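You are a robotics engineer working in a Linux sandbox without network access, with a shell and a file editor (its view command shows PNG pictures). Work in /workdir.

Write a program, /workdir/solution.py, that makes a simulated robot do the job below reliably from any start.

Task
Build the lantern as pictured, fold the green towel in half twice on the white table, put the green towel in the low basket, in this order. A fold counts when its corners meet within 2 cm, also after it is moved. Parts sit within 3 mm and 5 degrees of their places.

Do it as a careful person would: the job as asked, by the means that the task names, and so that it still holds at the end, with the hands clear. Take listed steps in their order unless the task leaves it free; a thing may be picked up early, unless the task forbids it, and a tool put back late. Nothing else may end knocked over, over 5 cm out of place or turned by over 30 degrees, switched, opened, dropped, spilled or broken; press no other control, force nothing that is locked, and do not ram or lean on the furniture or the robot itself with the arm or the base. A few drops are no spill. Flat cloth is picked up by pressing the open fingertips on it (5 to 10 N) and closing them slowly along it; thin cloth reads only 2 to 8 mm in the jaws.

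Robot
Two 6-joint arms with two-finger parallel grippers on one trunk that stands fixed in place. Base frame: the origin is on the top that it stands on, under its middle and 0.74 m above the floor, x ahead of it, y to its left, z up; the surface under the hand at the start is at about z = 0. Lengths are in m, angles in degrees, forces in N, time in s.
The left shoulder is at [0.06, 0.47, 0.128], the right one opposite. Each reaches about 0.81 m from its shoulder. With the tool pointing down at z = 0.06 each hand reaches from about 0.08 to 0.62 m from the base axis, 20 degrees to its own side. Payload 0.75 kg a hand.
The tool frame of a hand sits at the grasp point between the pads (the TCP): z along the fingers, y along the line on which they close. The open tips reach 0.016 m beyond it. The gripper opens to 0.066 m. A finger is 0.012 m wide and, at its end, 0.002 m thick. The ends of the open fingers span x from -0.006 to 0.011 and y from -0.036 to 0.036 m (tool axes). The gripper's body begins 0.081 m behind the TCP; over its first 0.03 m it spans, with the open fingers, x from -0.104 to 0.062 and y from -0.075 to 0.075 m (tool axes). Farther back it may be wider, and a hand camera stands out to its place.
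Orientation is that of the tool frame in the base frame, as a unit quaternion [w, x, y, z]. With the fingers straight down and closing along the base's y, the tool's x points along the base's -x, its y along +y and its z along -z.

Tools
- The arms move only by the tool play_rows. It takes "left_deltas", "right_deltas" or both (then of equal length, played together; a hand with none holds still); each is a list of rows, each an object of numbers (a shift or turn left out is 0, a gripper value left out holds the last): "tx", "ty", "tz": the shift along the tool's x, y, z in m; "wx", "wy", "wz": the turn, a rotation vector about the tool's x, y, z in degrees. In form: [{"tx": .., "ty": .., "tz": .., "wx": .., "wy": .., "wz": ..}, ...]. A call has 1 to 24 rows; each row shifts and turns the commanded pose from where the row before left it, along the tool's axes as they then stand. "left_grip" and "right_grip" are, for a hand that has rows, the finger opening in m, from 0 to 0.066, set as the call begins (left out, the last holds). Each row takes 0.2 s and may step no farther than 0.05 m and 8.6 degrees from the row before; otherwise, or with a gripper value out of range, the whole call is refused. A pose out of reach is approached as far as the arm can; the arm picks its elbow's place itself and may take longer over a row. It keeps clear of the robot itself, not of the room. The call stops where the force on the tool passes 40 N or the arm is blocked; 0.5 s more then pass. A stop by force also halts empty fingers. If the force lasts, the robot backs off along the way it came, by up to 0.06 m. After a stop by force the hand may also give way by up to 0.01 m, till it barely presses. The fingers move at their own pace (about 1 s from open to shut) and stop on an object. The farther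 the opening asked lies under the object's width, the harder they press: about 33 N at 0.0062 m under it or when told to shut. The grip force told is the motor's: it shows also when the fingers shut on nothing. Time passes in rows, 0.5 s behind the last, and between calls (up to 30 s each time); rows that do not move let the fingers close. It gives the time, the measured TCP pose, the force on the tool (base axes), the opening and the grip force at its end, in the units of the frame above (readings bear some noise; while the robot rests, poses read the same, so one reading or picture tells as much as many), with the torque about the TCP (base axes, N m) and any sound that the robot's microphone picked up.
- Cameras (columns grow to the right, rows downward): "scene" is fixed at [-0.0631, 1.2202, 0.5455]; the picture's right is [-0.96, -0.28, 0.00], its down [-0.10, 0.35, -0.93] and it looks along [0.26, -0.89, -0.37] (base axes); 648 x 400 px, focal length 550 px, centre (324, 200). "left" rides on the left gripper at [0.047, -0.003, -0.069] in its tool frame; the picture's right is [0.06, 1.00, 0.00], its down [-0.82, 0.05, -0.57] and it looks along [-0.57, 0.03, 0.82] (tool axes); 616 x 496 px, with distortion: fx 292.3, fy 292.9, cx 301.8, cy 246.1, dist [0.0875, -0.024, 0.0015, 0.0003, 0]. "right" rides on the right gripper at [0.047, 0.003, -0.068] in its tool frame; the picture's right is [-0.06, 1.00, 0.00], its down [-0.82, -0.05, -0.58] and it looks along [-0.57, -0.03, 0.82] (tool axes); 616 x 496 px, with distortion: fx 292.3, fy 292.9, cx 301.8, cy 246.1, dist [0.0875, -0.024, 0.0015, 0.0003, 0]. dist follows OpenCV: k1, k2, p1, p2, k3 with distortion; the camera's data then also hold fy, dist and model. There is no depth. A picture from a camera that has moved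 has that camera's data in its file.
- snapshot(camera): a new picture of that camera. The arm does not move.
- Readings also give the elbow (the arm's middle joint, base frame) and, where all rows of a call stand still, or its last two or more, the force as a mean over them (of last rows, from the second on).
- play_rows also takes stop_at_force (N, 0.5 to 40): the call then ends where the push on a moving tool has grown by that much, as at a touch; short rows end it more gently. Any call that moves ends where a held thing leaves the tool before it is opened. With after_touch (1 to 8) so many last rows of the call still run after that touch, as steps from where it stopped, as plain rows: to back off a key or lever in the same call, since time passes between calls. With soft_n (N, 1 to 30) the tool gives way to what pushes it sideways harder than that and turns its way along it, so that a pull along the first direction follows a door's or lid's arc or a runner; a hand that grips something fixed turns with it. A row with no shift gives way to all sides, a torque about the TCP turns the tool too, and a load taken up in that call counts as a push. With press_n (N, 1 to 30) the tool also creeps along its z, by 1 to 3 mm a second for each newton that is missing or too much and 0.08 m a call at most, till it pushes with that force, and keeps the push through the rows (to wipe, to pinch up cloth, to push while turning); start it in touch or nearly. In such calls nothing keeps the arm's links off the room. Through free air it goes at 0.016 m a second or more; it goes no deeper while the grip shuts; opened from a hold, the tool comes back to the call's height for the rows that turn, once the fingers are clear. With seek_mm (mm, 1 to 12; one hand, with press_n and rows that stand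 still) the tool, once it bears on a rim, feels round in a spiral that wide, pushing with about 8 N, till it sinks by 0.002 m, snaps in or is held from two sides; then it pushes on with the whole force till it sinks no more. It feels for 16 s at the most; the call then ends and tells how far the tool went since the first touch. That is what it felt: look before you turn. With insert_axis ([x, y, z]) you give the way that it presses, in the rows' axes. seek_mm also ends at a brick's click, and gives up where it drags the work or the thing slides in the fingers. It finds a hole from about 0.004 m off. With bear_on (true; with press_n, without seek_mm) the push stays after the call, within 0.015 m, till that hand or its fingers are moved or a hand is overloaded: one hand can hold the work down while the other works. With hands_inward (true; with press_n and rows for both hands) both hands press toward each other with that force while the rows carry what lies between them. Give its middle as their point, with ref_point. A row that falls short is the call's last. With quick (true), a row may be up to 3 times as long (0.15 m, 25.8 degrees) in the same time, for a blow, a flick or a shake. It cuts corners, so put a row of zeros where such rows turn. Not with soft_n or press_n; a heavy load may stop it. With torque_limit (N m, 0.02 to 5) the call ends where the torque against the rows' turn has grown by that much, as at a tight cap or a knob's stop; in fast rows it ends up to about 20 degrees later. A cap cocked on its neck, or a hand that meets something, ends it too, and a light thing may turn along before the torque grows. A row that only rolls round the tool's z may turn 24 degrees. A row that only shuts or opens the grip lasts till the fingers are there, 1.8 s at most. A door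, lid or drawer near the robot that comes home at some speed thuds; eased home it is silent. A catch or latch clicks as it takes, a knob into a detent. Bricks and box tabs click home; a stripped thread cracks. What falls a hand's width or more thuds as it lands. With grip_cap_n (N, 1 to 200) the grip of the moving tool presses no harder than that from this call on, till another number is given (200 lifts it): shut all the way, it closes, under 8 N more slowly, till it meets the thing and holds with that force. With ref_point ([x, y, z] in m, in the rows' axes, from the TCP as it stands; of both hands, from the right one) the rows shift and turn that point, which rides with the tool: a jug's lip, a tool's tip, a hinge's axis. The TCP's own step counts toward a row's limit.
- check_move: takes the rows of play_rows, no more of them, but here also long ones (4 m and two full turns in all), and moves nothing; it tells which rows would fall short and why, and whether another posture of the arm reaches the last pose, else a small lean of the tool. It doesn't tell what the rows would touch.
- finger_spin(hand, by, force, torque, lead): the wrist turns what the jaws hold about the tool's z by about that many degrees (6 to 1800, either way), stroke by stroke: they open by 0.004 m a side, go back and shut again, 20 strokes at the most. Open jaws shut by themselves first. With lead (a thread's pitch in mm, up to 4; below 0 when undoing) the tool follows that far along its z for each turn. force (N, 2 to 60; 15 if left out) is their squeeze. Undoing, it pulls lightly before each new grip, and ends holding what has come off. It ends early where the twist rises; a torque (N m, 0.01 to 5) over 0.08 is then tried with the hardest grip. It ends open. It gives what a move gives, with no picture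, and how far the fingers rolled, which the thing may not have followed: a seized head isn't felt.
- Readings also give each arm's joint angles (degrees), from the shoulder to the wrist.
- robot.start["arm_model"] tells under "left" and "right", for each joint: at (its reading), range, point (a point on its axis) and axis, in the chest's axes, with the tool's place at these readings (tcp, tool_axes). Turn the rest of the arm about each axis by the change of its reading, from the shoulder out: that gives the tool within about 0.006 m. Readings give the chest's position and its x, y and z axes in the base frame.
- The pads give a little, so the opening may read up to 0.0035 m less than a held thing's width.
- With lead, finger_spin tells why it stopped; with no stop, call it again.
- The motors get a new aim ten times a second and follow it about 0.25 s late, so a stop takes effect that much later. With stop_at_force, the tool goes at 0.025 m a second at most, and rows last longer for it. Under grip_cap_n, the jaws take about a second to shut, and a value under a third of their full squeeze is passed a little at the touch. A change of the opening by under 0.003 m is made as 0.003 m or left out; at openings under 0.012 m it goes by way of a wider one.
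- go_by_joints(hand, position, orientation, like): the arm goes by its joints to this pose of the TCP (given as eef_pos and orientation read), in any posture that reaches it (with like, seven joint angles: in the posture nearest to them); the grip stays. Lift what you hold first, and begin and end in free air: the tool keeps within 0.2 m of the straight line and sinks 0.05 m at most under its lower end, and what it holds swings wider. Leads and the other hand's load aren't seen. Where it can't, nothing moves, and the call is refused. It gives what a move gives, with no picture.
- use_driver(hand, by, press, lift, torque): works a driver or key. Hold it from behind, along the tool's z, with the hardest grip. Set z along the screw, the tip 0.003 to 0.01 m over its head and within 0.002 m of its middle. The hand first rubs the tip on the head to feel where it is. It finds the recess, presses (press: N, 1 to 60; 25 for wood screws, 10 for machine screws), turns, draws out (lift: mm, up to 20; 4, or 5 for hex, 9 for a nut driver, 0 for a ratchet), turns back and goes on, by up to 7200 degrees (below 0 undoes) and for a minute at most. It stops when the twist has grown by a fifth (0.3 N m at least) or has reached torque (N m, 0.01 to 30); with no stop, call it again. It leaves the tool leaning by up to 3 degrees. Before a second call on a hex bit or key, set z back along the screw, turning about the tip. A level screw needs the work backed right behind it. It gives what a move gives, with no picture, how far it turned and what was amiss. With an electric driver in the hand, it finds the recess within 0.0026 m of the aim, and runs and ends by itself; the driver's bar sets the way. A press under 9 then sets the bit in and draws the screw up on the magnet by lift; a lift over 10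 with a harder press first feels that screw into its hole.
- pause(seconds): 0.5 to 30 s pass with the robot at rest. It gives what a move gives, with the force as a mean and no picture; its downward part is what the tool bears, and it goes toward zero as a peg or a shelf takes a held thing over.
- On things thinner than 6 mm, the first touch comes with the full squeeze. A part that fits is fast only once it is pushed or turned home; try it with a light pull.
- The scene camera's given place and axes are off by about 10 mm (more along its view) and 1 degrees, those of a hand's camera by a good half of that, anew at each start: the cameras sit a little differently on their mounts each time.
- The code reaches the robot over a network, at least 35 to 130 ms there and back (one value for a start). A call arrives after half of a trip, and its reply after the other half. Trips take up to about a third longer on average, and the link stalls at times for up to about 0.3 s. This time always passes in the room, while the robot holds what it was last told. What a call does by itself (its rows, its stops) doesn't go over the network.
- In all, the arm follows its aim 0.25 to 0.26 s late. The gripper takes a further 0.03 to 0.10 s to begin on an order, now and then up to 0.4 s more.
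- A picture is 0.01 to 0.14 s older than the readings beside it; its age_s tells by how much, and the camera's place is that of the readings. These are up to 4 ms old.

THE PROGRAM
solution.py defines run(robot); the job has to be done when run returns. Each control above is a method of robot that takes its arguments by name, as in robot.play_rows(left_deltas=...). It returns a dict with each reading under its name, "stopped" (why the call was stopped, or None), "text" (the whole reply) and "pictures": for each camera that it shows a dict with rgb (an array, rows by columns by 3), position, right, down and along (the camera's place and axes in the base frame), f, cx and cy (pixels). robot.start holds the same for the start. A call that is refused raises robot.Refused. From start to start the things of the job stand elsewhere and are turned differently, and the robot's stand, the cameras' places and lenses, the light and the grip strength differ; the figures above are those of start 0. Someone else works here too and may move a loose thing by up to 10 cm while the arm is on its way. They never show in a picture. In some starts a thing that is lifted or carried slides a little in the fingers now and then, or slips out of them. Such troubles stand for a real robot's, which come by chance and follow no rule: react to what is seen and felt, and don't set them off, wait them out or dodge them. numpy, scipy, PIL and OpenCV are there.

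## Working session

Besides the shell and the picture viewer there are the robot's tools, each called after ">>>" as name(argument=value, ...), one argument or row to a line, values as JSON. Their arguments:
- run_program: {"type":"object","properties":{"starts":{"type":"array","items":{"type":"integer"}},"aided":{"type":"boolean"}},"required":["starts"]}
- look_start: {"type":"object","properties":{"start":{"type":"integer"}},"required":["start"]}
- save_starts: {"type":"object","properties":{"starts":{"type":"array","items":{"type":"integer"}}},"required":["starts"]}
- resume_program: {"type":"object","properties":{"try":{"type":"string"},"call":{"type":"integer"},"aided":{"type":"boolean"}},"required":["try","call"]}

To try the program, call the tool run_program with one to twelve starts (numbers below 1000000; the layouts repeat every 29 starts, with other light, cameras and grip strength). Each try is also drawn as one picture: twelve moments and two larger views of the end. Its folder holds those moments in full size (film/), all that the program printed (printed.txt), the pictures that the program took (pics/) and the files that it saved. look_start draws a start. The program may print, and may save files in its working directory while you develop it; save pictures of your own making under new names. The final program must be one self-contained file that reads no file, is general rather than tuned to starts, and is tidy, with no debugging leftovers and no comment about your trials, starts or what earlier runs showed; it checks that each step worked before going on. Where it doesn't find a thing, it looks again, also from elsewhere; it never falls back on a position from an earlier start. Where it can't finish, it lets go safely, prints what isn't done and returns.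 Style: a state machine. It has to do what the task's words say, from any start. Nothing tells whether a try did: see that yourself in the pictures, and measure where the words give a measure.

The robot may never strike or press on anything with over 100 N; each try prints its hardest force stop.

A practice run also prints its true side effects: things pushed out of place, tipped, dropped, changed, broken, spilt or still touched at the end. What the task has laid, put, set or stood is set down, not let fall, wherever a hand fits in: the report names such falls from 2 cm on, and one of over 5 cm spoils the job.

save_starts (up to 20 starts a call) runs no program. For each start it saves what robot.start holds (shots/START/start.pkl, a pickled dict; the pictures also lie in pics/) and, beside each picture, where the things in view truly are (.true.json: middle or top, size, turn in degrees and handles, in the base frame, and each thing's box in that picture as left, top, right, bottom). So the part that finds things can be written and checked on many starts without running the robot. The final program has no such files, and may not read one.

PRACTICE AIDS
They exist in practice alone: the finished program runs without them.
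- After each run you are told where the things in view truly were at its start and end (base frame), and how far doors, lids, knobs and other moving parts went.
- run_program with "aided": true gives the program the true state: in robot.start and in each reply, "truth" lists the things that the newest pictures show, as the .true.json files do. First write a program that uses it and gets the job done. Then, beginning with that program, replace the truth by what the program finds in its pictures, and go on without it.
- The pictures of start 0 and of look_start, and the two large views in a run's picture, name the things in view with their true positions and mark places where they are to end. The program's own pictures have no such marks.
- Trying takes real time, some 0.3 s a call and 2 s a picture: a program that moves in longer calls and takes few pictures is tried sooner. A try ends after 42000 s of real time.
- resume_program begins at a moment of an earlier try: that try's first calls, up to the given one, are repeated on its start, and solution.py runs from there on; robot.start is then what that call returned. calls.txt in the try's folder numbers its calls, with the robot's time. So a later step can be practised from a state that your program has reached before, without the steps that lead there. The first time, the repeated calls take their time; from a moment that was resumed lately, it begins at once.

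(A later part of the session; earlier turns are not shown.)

View /workdir/out/m.png

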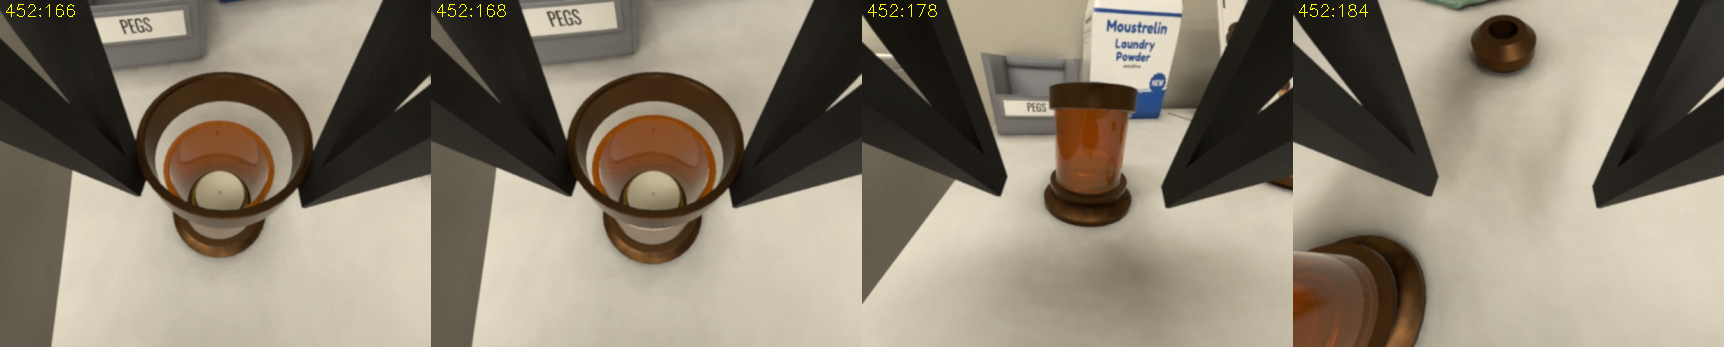

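```bash
cd /workdir && wc -l src/* && cat src/50_lantern*
```

```text
   114 src/10_geometry.py
   159 src/20_camera.py
   257 src/30_arm.py
   314 src/40_parts.py
   503 src/50_lantern.py
   201 src/60_cloth.py
   639 src/70_towel.py
   194 src/90_job.py
  2381 total


# ---------------------------------------------------------------- building the lantern

SEAT = {FOOT: 0.0, CUP: 0.024, TEALIGHT: 0.0287, GLASS: 0.024, BAND: 0.024, CROWN: 0.088}    # above the table
MOUTH = {FOOT: 0.0, CUP: 0.030, TEALIGHT: 0.038, GLASS: 0.030, BAND: 0.094, CROWN: 0.094}   # where it enters
# Where the fingertips take each part: how far ahead of them its axis is, their height on it and its width there.
# The band is wider than the jaws open, so it is taken by a chord.
GRIP = {FOOT: (0.0, 0.025, 0.055), CUP: (0.0, 0.008, 0.045), TEALIGHT: (0.0, 0.010, 0.038),
        GLASS: (0.0, 0.050, 0.062), BAND: (0.019, 0.003, 0.065), CROWN: (0.0, 0.008, 0.064)}
BAND_SQUEEZE = 0.0626                                      # a harder grip would shoot it out of the jaws
GRIP_FORCE = {TEALIGHT: 20}                                # its foil cup takes no hard grip
CLEAR_HEIGHT = 0.135

# Looks over the left arm's side of the table: bearing, reach, height, yaw from the bearing, lean.
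SURVEY = [(-35, 0.33, 0.23, 0, 15), (-65, 0.33, 0.23, 0, 10), (-75, 0.17, 0.22, -15, -3), (-35, 0.16, 0.22, 0, -3),
          (5, 0.17, 0.22, 10, -3), (0, 0.33, 0.23, 0, 15), (-5, 0.36, 0.21, -75, 10), (-25, 0.44, 0.20, -110, 5),
          (-55, 0.42, 0.20, 80, 10), (-65, 0.30, 0.19, 60, 20)]
SURVEY_AGAIN = [(-45, 0.42, 0.2, 20, 10), (-20, 0.42, 0.2, 0, 10), (5, 0.42, 0.2, 10, 10), (25, 0.28, 0.22, 0, 5),
                (-15, 0.25, 0.2, 30, 0), (-55, 0.24, 0.2, -30, 0), (-70, 0.38, 0.2, -50, 5), (-80, 0.26, 0.2, -45, 5),
                (-40, 0.30, 0.2, 150, 0), (-60, 0.44, 0.2, 0, 5)]


def hand_hull(opening):
    """Points on the outside of the hand, tool frame."""
    half = opening / 2 / MM
    fingers = [(x + (x - 2.5) * share * 1.3, side * (half + 3 + 19 * share), 16 - 44 * share)
               for x in (-6, 2.5, 11) for side in (1, -1) for share in (0, 0.25, 0.5, 1, 1.5)]
    body = [(x, y, -81) for x in (-35, 0, 35) for y in (-75, -40, 0, 40, 75)]
    ends = [(x, y, z) for x, z in ((-104, -140), (-104, -81), (-70, -81), (45, -52), (66, -62)) for y in (-25, 0, 25)]
    return np.array(fingers + body + ends) * MM


def clearance(points, posts):
    """Least distance of points from upright posts (x, y, radius, height)."""
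    aside = np.linalg.norm(points[:, None, :2] - posts[:, :2], axis=2) - posts[:, 2]
    above = points[:, 2:] - posts[:, 3]
    return np.where((aside > 0) & (above > 0), np.hypot(aside, above), np.maximum(aside, above)).min()


def is_lying(part):
    return part.tilt() > 45


class Lantern:
    """The left arm's work: it finds the parts and fits them together one by one."""

    def __init__(self, rig):
        self.rig, self.arm = rig, rig.left
        self.places = {}                   # where each loose part, and the foot, stands
        self.fitted = []                   # parts that sit on the foot
        self.views, self.ground = [], None
        self.held = None                   # pose of the part in the hand, tool frame
        self.taken_at = None               # the hand's pose when it took that part
        self.width, self.lean, self.tries = 0.0, 0.0, 0
        self.blocked = []                  # poses that the hand set out for and did not get down to
        self.tilt = np.eye(3)              # of the part in turn, if it lies askew or on its side
        self.stood_at = None               # where that part last stood upright on the table
        self.foot_lost = self.part_lost = False

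    def stack(self, foot=None):
        foot = self.places[FOOT] if foot is None else foot
        return {shape: Pose(foot + UP * SEAT[shape]) for shape in [FOOT] + self.fitted}

    def standing(self, but=None):
        things = {**{shape: Pose(place) for shape, place in self.places.items()}, **self.stack()}
        return {shape: pose for shape, pose in things.items() if shape is not but}

    def look_around(self, stations, turn=0):
        views = []
        for bearing, reach, height, yaw, lean in stations:
            place = at_height(self.arm.shoulder + direction(bearing) * reach, height)
            self.arm.travel(Pose(place, hand_axes(bearing + yaw + turn, lean)), CLEAR_HEIGHT, OPEN)
            views.append(self.arm.look())
        return views

    def sightings_in(self, views, slack):
        for view in views:
            view.place()
        found = [sight(view, shape, Pose(place), self.standing(but=shape), slack, least=0.72)
                 for view in views for shape, place in self.places.items()]
        return [s for s in found if s and s.extent > 0.4 and colour_fits(s)]

    def survey(self, turn):
        """Finds all parts, with every look turned aside by so much, and calibrates the left arm on them."""
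        views = self.look_around(SURVEY, turn)
        self.arm.get_to_know_camera(views)
        for slack, stations in ((0.06, []), (0.015, []), (0.015, SURVEY_AGAIN)):
            views += self.look_around(stations, turn)
            for view in views:
                view.place()
            sightings = agreed([s for view in views for s in spot_parts(view, PARTS, slack)], 1.2 * slack)
            if len(sightings) < 6:
                raise Trouble("hardly any of the lantern's parts are in sight")
            self.places = calibrate([self.arm], sightings, {})
            if slack < 0.05 and len(self.places) == len(PARTS):
                self.views = views
                return
        raise Trouble("some of the lantern's parts are not in sight")

    def calibrate_other_arm(self, arm):
        """The right arm looks at the same parts, so that both arms agree on where things are."""
        nearest = sorted(self.places.values(), key=lambda place: place[1])
        views = []
        for i, (bearing, reach, height, twist) in enumerate([(55, 0.33, 0.25, 0), (70, 0.45, 0.17, -35), (62, 0.56, 0.24, 35),
                                                             (50, 0.52, 0.27, -30), (72, 0.55, 0.16, 30), (65, 0.42, 0.30, 0),
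                                                             (72, 0.37, 0.17, 30)]):
            place = at_height(arm.shoulder + direction(bearing) * reach, height)
            pose = arm.viewpoint(place, nearest[i % 3], twist)
            if arm.reaches(pose):
                arm.go(pose, OPEN)
                views.append(arm.look())
        arm.get_to_know_camera(views)
        for view in views:
            view.place()
        sightings = [s for view in views for s in spot_parts(view, PARTS, 0.08)]
        sightings = [s for s in sightings if length(s.pose.p - self.places[s.shape]) < 0.11]
        if len(sightings) < 3:
            raise Trouble("the right hand does not see the lantern's parts")
        calibrate([arm], sightings, self.places)
        sightings = self.sightings_in(self.views + views, 0.01)
        self.places.update(calibrate([self.arm, arm], sightings, {}))
        for view in self.views:
            view.place()
        self.ground = Ground(self.views, self.places, self.arm.shoulder)

    def gripping(self, shape, part, yaw, lean):
        """The hand's pose when it holds a part that has this pose; yaw and lean count as if the part stood upright."""
        ahead, height, _ = GRIP[shape]
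        height += 0.004 * np.sin(np.radians(abs(lean)))
        return part.shifted(-UP * 0.007 * is_lying(part)) * tips_at(UP * height - direction(yaw) * ahead, hand_axes(yaw, lean))

    def opening_for(self, shape):
        return min(OPEN, GRIP[shape][2] + 0.012)

    def rated_ways(self, shape, part, yaws, leans, headroom=0.06):
        """The yaws and leans at which the hand can take a part that has this pose, rated by their ease and the room round it."""
        posts = [(*pose.p[:2], other.radius, pose.p[2] + other.height) for other, pose in self.standing(but=shape).items()
                 if length((pose.p - part.p)[:2]) > 0.015]
        base = self.arm.shoulder[:2]
        posts = np.array(posts + [(*base, 0.11, 0.012), (*base, 0.06, 0.2), (0, 0, 0.05, 0.5)])
        hull, bearing = hand_hull(self.opening_for(shape)), self.arm.bearing(part.p)
        ways = []
        for lean in leans:
            for yaw in yaws:
                pose = self.gripping(shape, part, yaw, lean)
                joints = [self.arm.joints_for(p, margin=5) for p in (pose, pose.shifted(UP * headroom))]
                if all(q is not None and 36 < q[2] < 155 for q in joints):      # bent any farther, the arm meets itself
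                    points = pose.outward(hull)
                    aside = self.ground.chart.lookup(self.ground.room, points)
                    room = min(clearance(points, posts), 0.02) + min(aside.min(), 0.01)
                    if is_lying(part):     # the hand leans far, and what is low of it needs a wide berth
                        room += min((aside + 0.2 * points[:, 2]).min(), 0.05)
                    awkward = 0.7 * abs(lean + 10) if shape is BAND else (0.5 if lean < 0 else 0.2) * abs(lean)
                    awkward += sum(4 for tried in self.blocked if length(tried.p - pose.p) < 0.02 and length(tried.R - pose.R) < 0.5)
                    ways.append((room / MM - awkward - 0.04 * abs(wrapped(yaw - bearing)), yaw, lean))
        return ways

    def best_way(self, shape, part, leans, headroom=0.06, pitch=10):
        """The best of yaws that lie `pitch` apart; each new try turns them on, so that the fingers meet other spots."""
        bearing, widest = self.arm.bearing(part.p), 160 if shape is BAND else 130
        turns = wrapped(np.arange(0, 360, pitch) + 0.4 * pitch * self.tries - bearing)
        ways = self.rated_ways(shape, part, bearing + turns[np.abs(turns) < widest], leans, headroom)
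        if not ways:
            raise Trouble(f"the {shape.name} is out of reach")
        return max(ways)[1:]

    def way_to_lying(self, shape, part):
        """The end of a lying part that is to be its foot, and the yaw and lean that let the hand stand it up."""
        ways = []
        for end in (part, Pose(part.outward(UP * shape.height), tipped(-part.R[:, 2]))):
            for side, lean in np.ndindex(2, 4):
                yaw, lean = heading(end.R[:, 2]) + 180 * side, (40 + 5 * lean) * (1 - 2 * side)
                if self.rated_ways(shape, Pose(self.stood_at), self.arm.bearing(self.stood_at) + np.arange(-120, 121, 20), [lean]):
                    remote = length(end.p - self.stood_at) / 0.008         # a thing topples away from where it stood
                    ways += [(merit - remote, *way, end) for merit, *way in self.rated_ways(shape, end, [yaw], [lean])]
        if not ways:
            raise Trouble(f"the {shape.name} lies out of reach")
        return max(ways, key=lambda way: way[0])[1:]

    def find_foot(self, view, slack, in_hand=None):
        """Sights the foot under the parts that sit on it; a large slack searches the table round about."""
        def others(foot):
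            things = {**self.standing(), **self.stack(foot), **(in_hand or {})}
            return {shape: pose for shape, pose in things.items() if shape is not FOOT}

        place = self.places[FOOT]
        if slack > 0.02:
            place = search_table(view, FOOT, Pose(place), others(place), slack).p
        found = sight(view, FOOT, Pose(place), others(place), min(slack, 0.012), least=0.75)
        if found and found.extent > 0.2 and abs(found.pose.p[2]) < 0.006:
            self.places[FOOT], self.foot_lost = found.pose.p, False
            note("foot", found.pose.p / MM, found)
            return True
        return False

    def find_loose(self, view, shape):
        """Searches the table round the part's last place, away from the other parts."""
        others = self.standing(but=shape)
        found = sight(view, shape, search_table(view, shape, Pose(self.places[shape]), {}, 0.12), others, 0.006, least=0.55)
        if not found or found.extent < 0.5 or abs(found.pose.p[2]) > shape.doubt or not colour_fits(found):
            return False
        if any(length((found.at_level(0) - pose.p)[:2]) < 0.8 * (shape.radius + other.radius) for other, pose in others.items()):
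            return False
        self.places[shape] = found.at_level(0)
        return True

    def look_for(self, shape):
        """Looks for a part that is not where it was: from near by, then from all over."""
        arm, was = self.arm, self.places[shape]
        stations = sorted(SURVEY + SURVEY_AGAIN, key=lambda s: length(
            (arm.shoulder + direction(s[0]) * s[1] + direction(s[0] + s[3]) * 0.08 - was)[:2]))
        self.tilt, self.part_lost = np.eye(3), False
        for station in stations:
            view, = self.look_around([station])
            found = [s for s in spot_parts(view, PARTS, max(0.012, shape.doubt)) if s.shape is shape]
            if found:
                self.places[shape] = found[0].at_level(0)
            if self.find_foot(view, 0.12) if shape is FOOT else found or self.find_loose(view, shape):
                return
            lying = shape is GLASS and spot_lying(view, shape)
            if lying:
                self.places[shape], self.tilt = lying.p, lying.R
                note("lying", lying.p / MM, heading(lying.R[:, 2]))
                return
        self.part_lost = True
        raise Trouble(f"the {shape.name} is not in sight")

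    def carry(self, shape, goal):
        """Takes the held part to a pose: round the other things rather than over them, and no higher than it takes."""
        arm, things, hull = self.arm, self.standing(but=shape), hand_hull(self.arm.opening)
        start, end = (at_height((pose * self.held).p, 0) for pose in (arm.target, goal))
        ways = []
        for aside in (0.0, 0.04, -0.04, 0.08, -0.08, 0.12, -0.12):
            bend = np.cross(UP, unit(end - start)) * aside
            way = np.vstack([np.linspace(start, (start + end) / 2 + bend, 10), np.linspace((start + end) / 2 + bend, end, 10)])
            gaps = {other: np.linalg.norm(way[:, :2] - pose.p[:2], axis=1).min() for other, pose in things.items()}
            height = max([0.02] + [things[other].p[2] + other.height for other in things if gaps[other] < 0.17]) + 0.022 + GRIP[shape][1]
            free = min([0.01] + [gaps[other] - other.radius - shape.radius for other in self.places if other not in (shape, FOOT)])
            poses = [arm.target.toward(goal, share).shifted(bend * (1 - abs(2 * share - 1))) for share in (0.25, 0.5, 0.75)]
            room = min(0.025, *(self.ground.chart.lookup(self.ground.room, pose.outward(hull)).min() for pose in poses))
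            middle = arm.above(poses[1], height)
            if not aside or arm.reaches(middle):
                ways.append((free + room - 0.15 * abs(aside), height, [middle] if aside else []))
        _, height, stops = max(ways, key=lambda way: way[0])
        for pose in stops + [goal]:
            arm.travel(pose, height)

    def site(self):
        """Where to build: a spot with room round it, in easy reach and well away from the towel."""
        spots = self.ground.chart.points().reshape(-1, 3)
        reach = np.linalg.norm(spots[:, :2] - self.arm.shoulder[:2], axis=1)
        gaps = np.min([np.linalg.norm(spots - place, axis=1) - shape.radius
                       for shape, place in self.places.items() if shape is not FOOT], axis=0) - FOOT.radius
        room = self.ground.room.ravel()
        merit = (2 * np.minimum(gaps, 0.045) + np.minimum(spots[:, 1] - self.ground.towel_side, 0.29) + np.minimum(room, 0.12)
                 - 0.3 * np.maximum(np.abs(reach - 0.32) - 0.05, 0))
        staying = np.linalg.norm(spots - self.places[FOOT], axis=1) < 0.005
        usable = (gaps > 0.015) & (room > 0.07) & (self.ground.bare_room.ravel() > 0.03) & (0.2 < reach) & (reach < 0.45)
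        return spots[np.where(staying, merit + 0.015, np.where(usable, merit, -1)).argmax()]

    def pick(self, shape):
        arm, part = self.arm, Pose(self.places[shape], self.tilt)
        level, askew = part.p[2] if part.p[2] > 0.01 else 0.0, part.tilt() > 1
        self.tries += 1
        if is_lying(part):
            yaw, self.lean, part = self.way_to_lying(shape, part)
            over = UP * (shape.radius + 0.015)
        else:
            yaw, self.lean = self.best_way(shape, part, range(-20, 36, 5), pitch=22.5 if shape is BAND else 10)
            over = part.R[:, 2] * (shape.height - GRIP[shape][1] + 0.004)
        back = -direction(yaw) * (0.005 if shape is BAND else 0.0)       # the band is nudged into the jaws
        least = 0.42 if shape is BAND else 0.55                          # its inside mirrors the table
        lookout = self.gripping(shape, part.shifted(over), yaw, self.lean) * Pose([0.012, 0, -0.045])
        self.blocked.append(self.gripping(shape, part, yaw, self.lean))
        arm.travel(lookout, CLEAR_HEIGHT, self.opening_for(shape))
        for slack in (0.012, 0.003):
            found = sight(arm.look(), shape, part, self.standing(but=shape), slack, lean=4 if askew else 0.3, least=least)
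            if not found:
                self.look_for(shape)
                raise Trouble(f"the {shape.name} has been moved")
            ray = found.pose.p - found.view.camera.p
            place = found.pose.p + ray * (np.clip(found.pose.p[2], level - 0.002, level + 0.004) - found.pose.p[2]) / ray[2]
            part = Pose(place, tipped(found.pose.R[:, 2] * [1, 1, not is_lying(part)]) if askew else part.R)
            hover = self.gripping(shape, part.shifted(over + back), yaw, self.lean)
            note("pick", shape.name, yaw, self.lean, place / MM, found)
            for attempt in range(6):
                miss = (hover.outward(TIPS) - arm.tips) @ about_z(yaw)
                if length(miss) < 0.002 and abs(miss[1]) < max(0.0005, (self.opening_for(shape) - GRIP[shape][2]) / 5):
                    break
                arm.play(arm.ease_down(hover, 0.005))
                if slack > 0.01:
                    break
        self.places[shape], self.tilt = place, part.R
        self.stood_at = self.stood_at if level else place
        grip = self.gripping(shape, part, yaw, self.lean)
        arm.move(grip.shifted(back), grip.shifted(-1.4 * back), step=0.003, free=False)
        for attempt in range(3):
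            high = arm.tips[2] - grip.outward(TIPS)[2]
            if abs(high) < 0.001:
                break
            if high > 0.005:
                raise Trouble(f"the fingers do not get down beside the {shape.name}")
            arm.move(arm.target.shifted(-UP * high), step=0.001, free=False)
        self.blocked.pop()
        if shape is BAND:
            place = self.places[BAND] = at_height(arm.tips + direction(yaw) * GRIP[BAND][0], place[2])
        arm.hold_still(6, grip=BAND_SQUEEZE if shape is BAND else 0, grip_cap_n=GRIP_FORCE.get(shape, 200))
        self.held, self.taken_at, self.width = arm.pose.inverse() * Pose(place, part.R), arm.target, arm.opening
        note("gripped", arm.opening / MM, (arm.pose.p - arm.target.p) / MM, arm.force)
        if abs(arm.opening - GRIP[shape][2]) > (0.0008 if shape is BAND else 0.005):
            raise Trouble(f"the fingers have missed the {shape.name}")
        arm.move(arm.target.shifted(unit(over) * 0.04), step=0.01)
        self.measure_held(shape, arm.look(), 0.005, 4 if askew else 1.5)

    def is_holding(self):
        least = BAND_SQUEEZE + 0.0006 if self.width > BAND_SQUEEZE + 0.0015 else max(0.03, self.width - 0.003)
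        return self.held is not None and least < self.arm.opening < self.width + 0.002

    def measure_held(self, shape, view, slack=0.004, lean=1.5):
        found = sight(view, shape, view.tool * self.held, self.standing(but=shape), slack, lean, least=0.45)
        if not found or not self.is_holding():
            raise Trouble(f"the {shape.name} is not held as it should be")
        self.held = view.tool.inverse() * found.pose
        note("held", self.held.p / MM, found.pose.R[:2, 2] * 57.3, found, self.arm.opening / MM)

    def measure_seat(self, shape, view, slack):
        """The lantern's axis at table level, from the outlines of the foot and the glass; None if neither shows."""
        in_hand = {shape: view.tool * self.held}
        seen = self.find_foot(view, slack, in_hand)
        found = [self.places[FOOT]] if seen else []
        foot, things = self.places[FOOT], {**self.standing(), **in_hand}
        glass = GLASS in self.fitted and sight(view, GLASS, things.pop(GLASS), things, least=0.6)
        if glass and glass.extent > 0.2:
            ray = glass.pose.outward(UP * GLASS.height) - view.camera.p
            rim = view.camera.p + ray * (foot[2] + SEAT[GLASS] + GLASS.height - view.camera.p[2]) / ray[2]
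            note("glass", rim / MM, glass)
            if length((rim - foot)[:2]) < 0.004:
                found.append(at_height(rim, foot[2]))
        return np.mean(found, axis=0) if found else None

    def upright(self, yaw):
        """The hand's axes that have the held part upright."""
        R = hand_axes(yaw, self.lean)
        return turned(np.degrees(np.cross(R @ self.held.R[:, 2], UP))) @ R

    def holding_at(self, place, R):
        return Pose(place - R @ self.held.p, R)

    def let_go(self, shape):
        arm = self.arm
        start = arm.target.shifted(UP * np.clip(arm.pose.p[2] - arm.target.p[2], 0.0, 0.01))
        if length(start.p - arm.target.p) > 0.001:
            arm.move(start.shifted(-UP * 0.0005), free=False)
        for attempt in range(3):
            arm.hold_still(3, grip=self.opening_for(shape))
            if arm.opening > self.opening_for(shape) - (0.0005 if shape is BAND else 0.003):
                break
            arm.hold_still(2, grip=arm.opening - 0.005)        # the gripper ignores an order that changes too little
        self.held = None
        away = -unit(at_height(start.R[:, 2] - start.R[:, 0], 0))
        if shape is BAND:
            start = start.shifted(away * 0.025 + UP * 0.002)
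        arm.move(start, start.shifted(UP * 0.02), start.shifted(UP * 0.05 + away * 0.001 * max(self.lean, 0)), step=0.006)

    def put_back(self, shape):
        """Frees the hand; a part that it still holds goes back where it was taken."""
        arm = self.arm
        arm.hold_still(1)
        if self.is_holding() and length(arm.target.p - self.taken_at.p) > 0.003:
            self.carry(shape, self.taken_at.shifted(UP * 0.02))
            arm.move(self.taken_at, step=0.004, free=False)
        self.let_go(shape)

    def set_down(self, shape, place):
        arm = self.arm
        R = self.upright(self.best_way(shape, Pose(place), [self.lean])[0])
        self.carry(shape, self.holding_at(place + UP * 0.02, R))
        self.measure_held(shape, arm.look())
        arm.move(self.holding_at(place - UP * 0.003, R), step=0.003, free=False)
        self.places[shape], self.tilt = at_height((arm.pose * self.held).p, 0), np.eye(3)
        self.let_go(shape)

    def lookouts(self, shape, view):
        """Poses near that of the view from which the foot should show beside the held part, the best first."""
        rated = []
        for shift in Chart((-0.12, -0.12), (0.13, 0.13), 0.06).points(0.05).reshape(-1, 3):
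            pose = view.tool.shifted(shift)
            if self.arm.reaches(pose) and self.ground.chart.lookup(self.ground.room, pose.p[None]) > 0.08:
                things = {**self.stack(self.places[FOOT] - shift), shape: view.tool * self.held}
                outline = Outline(view, FOOT, things.pop(FOOT), things)
                shown = view.shows(outline.pixels).sum() if len(outline.pixels) else 0
                rated.append((shown / outline.whole - 1.5 * length(shift), pose))
        return [pose for _, pose in sorted(rated, key=lambda entry: -entry[0])[:4]]

    def carry_to_lantern(self, shape):
        """Brings the held part over the lantern, also if that has been moved; gives the hand's yaw and the axis."""
        arm = self.arm
        top = max(SEAT[other] + other.height for other in self.stack())
        for attempt in range(3):
            foot = self.places[FOOT]
            yaw, _ = self.best_way(shape, Pose(foot + UP * SEAT[shape]), [self.lean], top + 0.03 - SEAT[shape])
            self.carry(shape, self.holding_at(foot + UP * (top + 0.02), self.upright(yaw)))
            view = arm.look()
            self.measure_held(shape, view)
            if self.find_foot(view, 0.012, {shape: view.tool * self.held}):
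                return yaw, self.places[FOOT]
            for lookout in self.lookouts(shape, view):
                arm.go(lookout)
                view = arm.look()
                if self.find_foot(view, 0.12, {shape: view.tool * self.held}):
                    break
            else:
                break
            if length(self.places[FOOT] - foot) < 0.01:
                return yaw, self.places[FOOT]
        self.foot_lost = True
        raise Trouble("the foot is not where it was")

    def fit(self, shape):
        """Pecks at the seat, in a widening search, till the part goes in; then lowers it home."""
        arm = self.arm
        yaw, axis = self.carry_to_lantern(shape)
        hover = max(MOUTH[shape] + 0.004, *(SEAT[other] + other.height for other in self.stack()))
        hover += 0.016 if shape is TEALIGHT else 0.0           # any lower, its outline mingles with the cup's
        nudge = np.zeros(3)

        def height():
            return (arm.pose * self.held).p[2] - axis[2]

        for attempt in range(12):
            R = self.upright(yaw)
            arm.play(arm.ease_down(self.holding_at(axis + nudge + UP * hover, R), 0.005))
            view = arm.look()
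            self.measure_held(shape, view)
            nudge = 0.5 * nudge - 0.6 * at_height((arm.pose * self.held).p - axis, 0)
            measured = self.measure_seat(shape, view, 0.003)
            axis = axis if measured is None else measured
            aim = axis + nudge + direction(137.5 * attempt) * 0.0008 * np.sqrt(max(0, attempt - 1))
            arm.play(arm.ease_down(self.holding_at(aim + UP * (MOUTH[shape] - 0.005), R), 0.010), free=False)
            note("peck", ((arm.pose * self.held).p - axis - UP * MOUTH[shape]) / MM, arm.force)
            if height() > MOUTH[shape] - 0.002:
                continue
            for depth in (0.004, 0.007):
                arm.move(self.holding_at(aim + UP * (SEAT[shape] - depth), R), step=0.003, free=False)
                note("down", ((arm.pose * self.held).p - axis - UP * SEAT[shape]) / MM, arm.force, arm.opening / MM)
                if height() > SEAT[shape] - depth + 0.0015:
                    break
            else:
                self.foot_lost = True
                raise Trouble(f"the {shape.name} meets no seat")
            if not self.is_holding():
                raise Trouble(f"the {shape.name} has slipped")
            if height() < SEAT[shape] + 0.0015:
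                self.let_go(shape)
                return
        raise Trouble(f"the {shape.name} does not go in")

    def band_shows(self, view):
        """Whether the lower end of the glass, seen from the side, is covered by something dark."""
        foot = self.places[FOOT]
        spokes = np.array([direction(heading(view.camera.p - foot) + angle) for angle in range(-50, 51, 5)])
        band, glass = (np.median([sample(view.light, view.project(foot + spokes * radius + UP * (SEAT[BAND] + z)))[:, 0] for z in heights])
                       for radius, heights in ((BAND.radius, (0.012, 0.014)), (GLASS.radius, (0.024, 0.03))))
        note("band", band * 100, glass * 100)
        return band < 0.5 * glass

    def is_seated(self, shape):
        """Looks whether the part sits in its place; one that lies askew on the lantern is noted as loose there."""
        arm = self.arm
        for turn in (None, 0, 50, -50):
            if turn is not None:
                yaw = arm.bearing(self.places[FOOT]) + turn
                back, height = (0.11, 0.09) if shape is BAND else (0.05, 0.15)
                pose = arm.viewpoint(self.places[FOOT] - direction(yaw) * back + UP * height, self.places[FOOT] + UP * SEAT[shape])
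                if not arm.reaches(pose, pose.shifted(UP * 0.06)):
                    continue
                arm.travel(pose, CLEAR_HEIGHT)
            elif shape is BAND:
                continue
            view = arm.look()
            if not self.find_foot(view, 0.006, {shape: Pose(self.places[FOOT] + UP * SEAT[shape])}):
                continue
            if shape is BAND:
                return self.band_shows(view)
            seat = self.places[FOOT] + UP * SEAT[shape]
            askew = (Pose(seat + UP * 0.005 + direction(angle) * 0.003, tipped(UP - direction(angle) * 0.25))
                     for angle in range(0, 360, 45))
            found = (sight(view, shape, Pose(seat), self.standing(but=shape), 0.004, lean=3, least=0.65)
                     or clearest(sight(view, shape, guess, self.standing(but=shape), 0.004, lean=5, least=0.75) for guess in askew))
            note("after", found and (found.pose.p - seat) / MM, found and found.pose.tilt(), found)
            if found and found.extent > 0.3 and found.pose.p[2] > seat[2] - 0.003 and (shape is GLASS or colour_fits(found)):
                if length((found.pose.p - seat)[:2]) < 0.004 and found.pose.p[2] < seat[2] + 0.0025 and found.pose.tilt() < 4:
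                    return True
                if turn is not None:
                    self.places[shape], self.tilt = found.pose.p, tipped(found.pose.R[:, 2])
                    return False
        return False

    def accept(self, shape):
        self.fitted.append(shape)
        self.tilt = np.eye(3)
        del self.places[shape]
```

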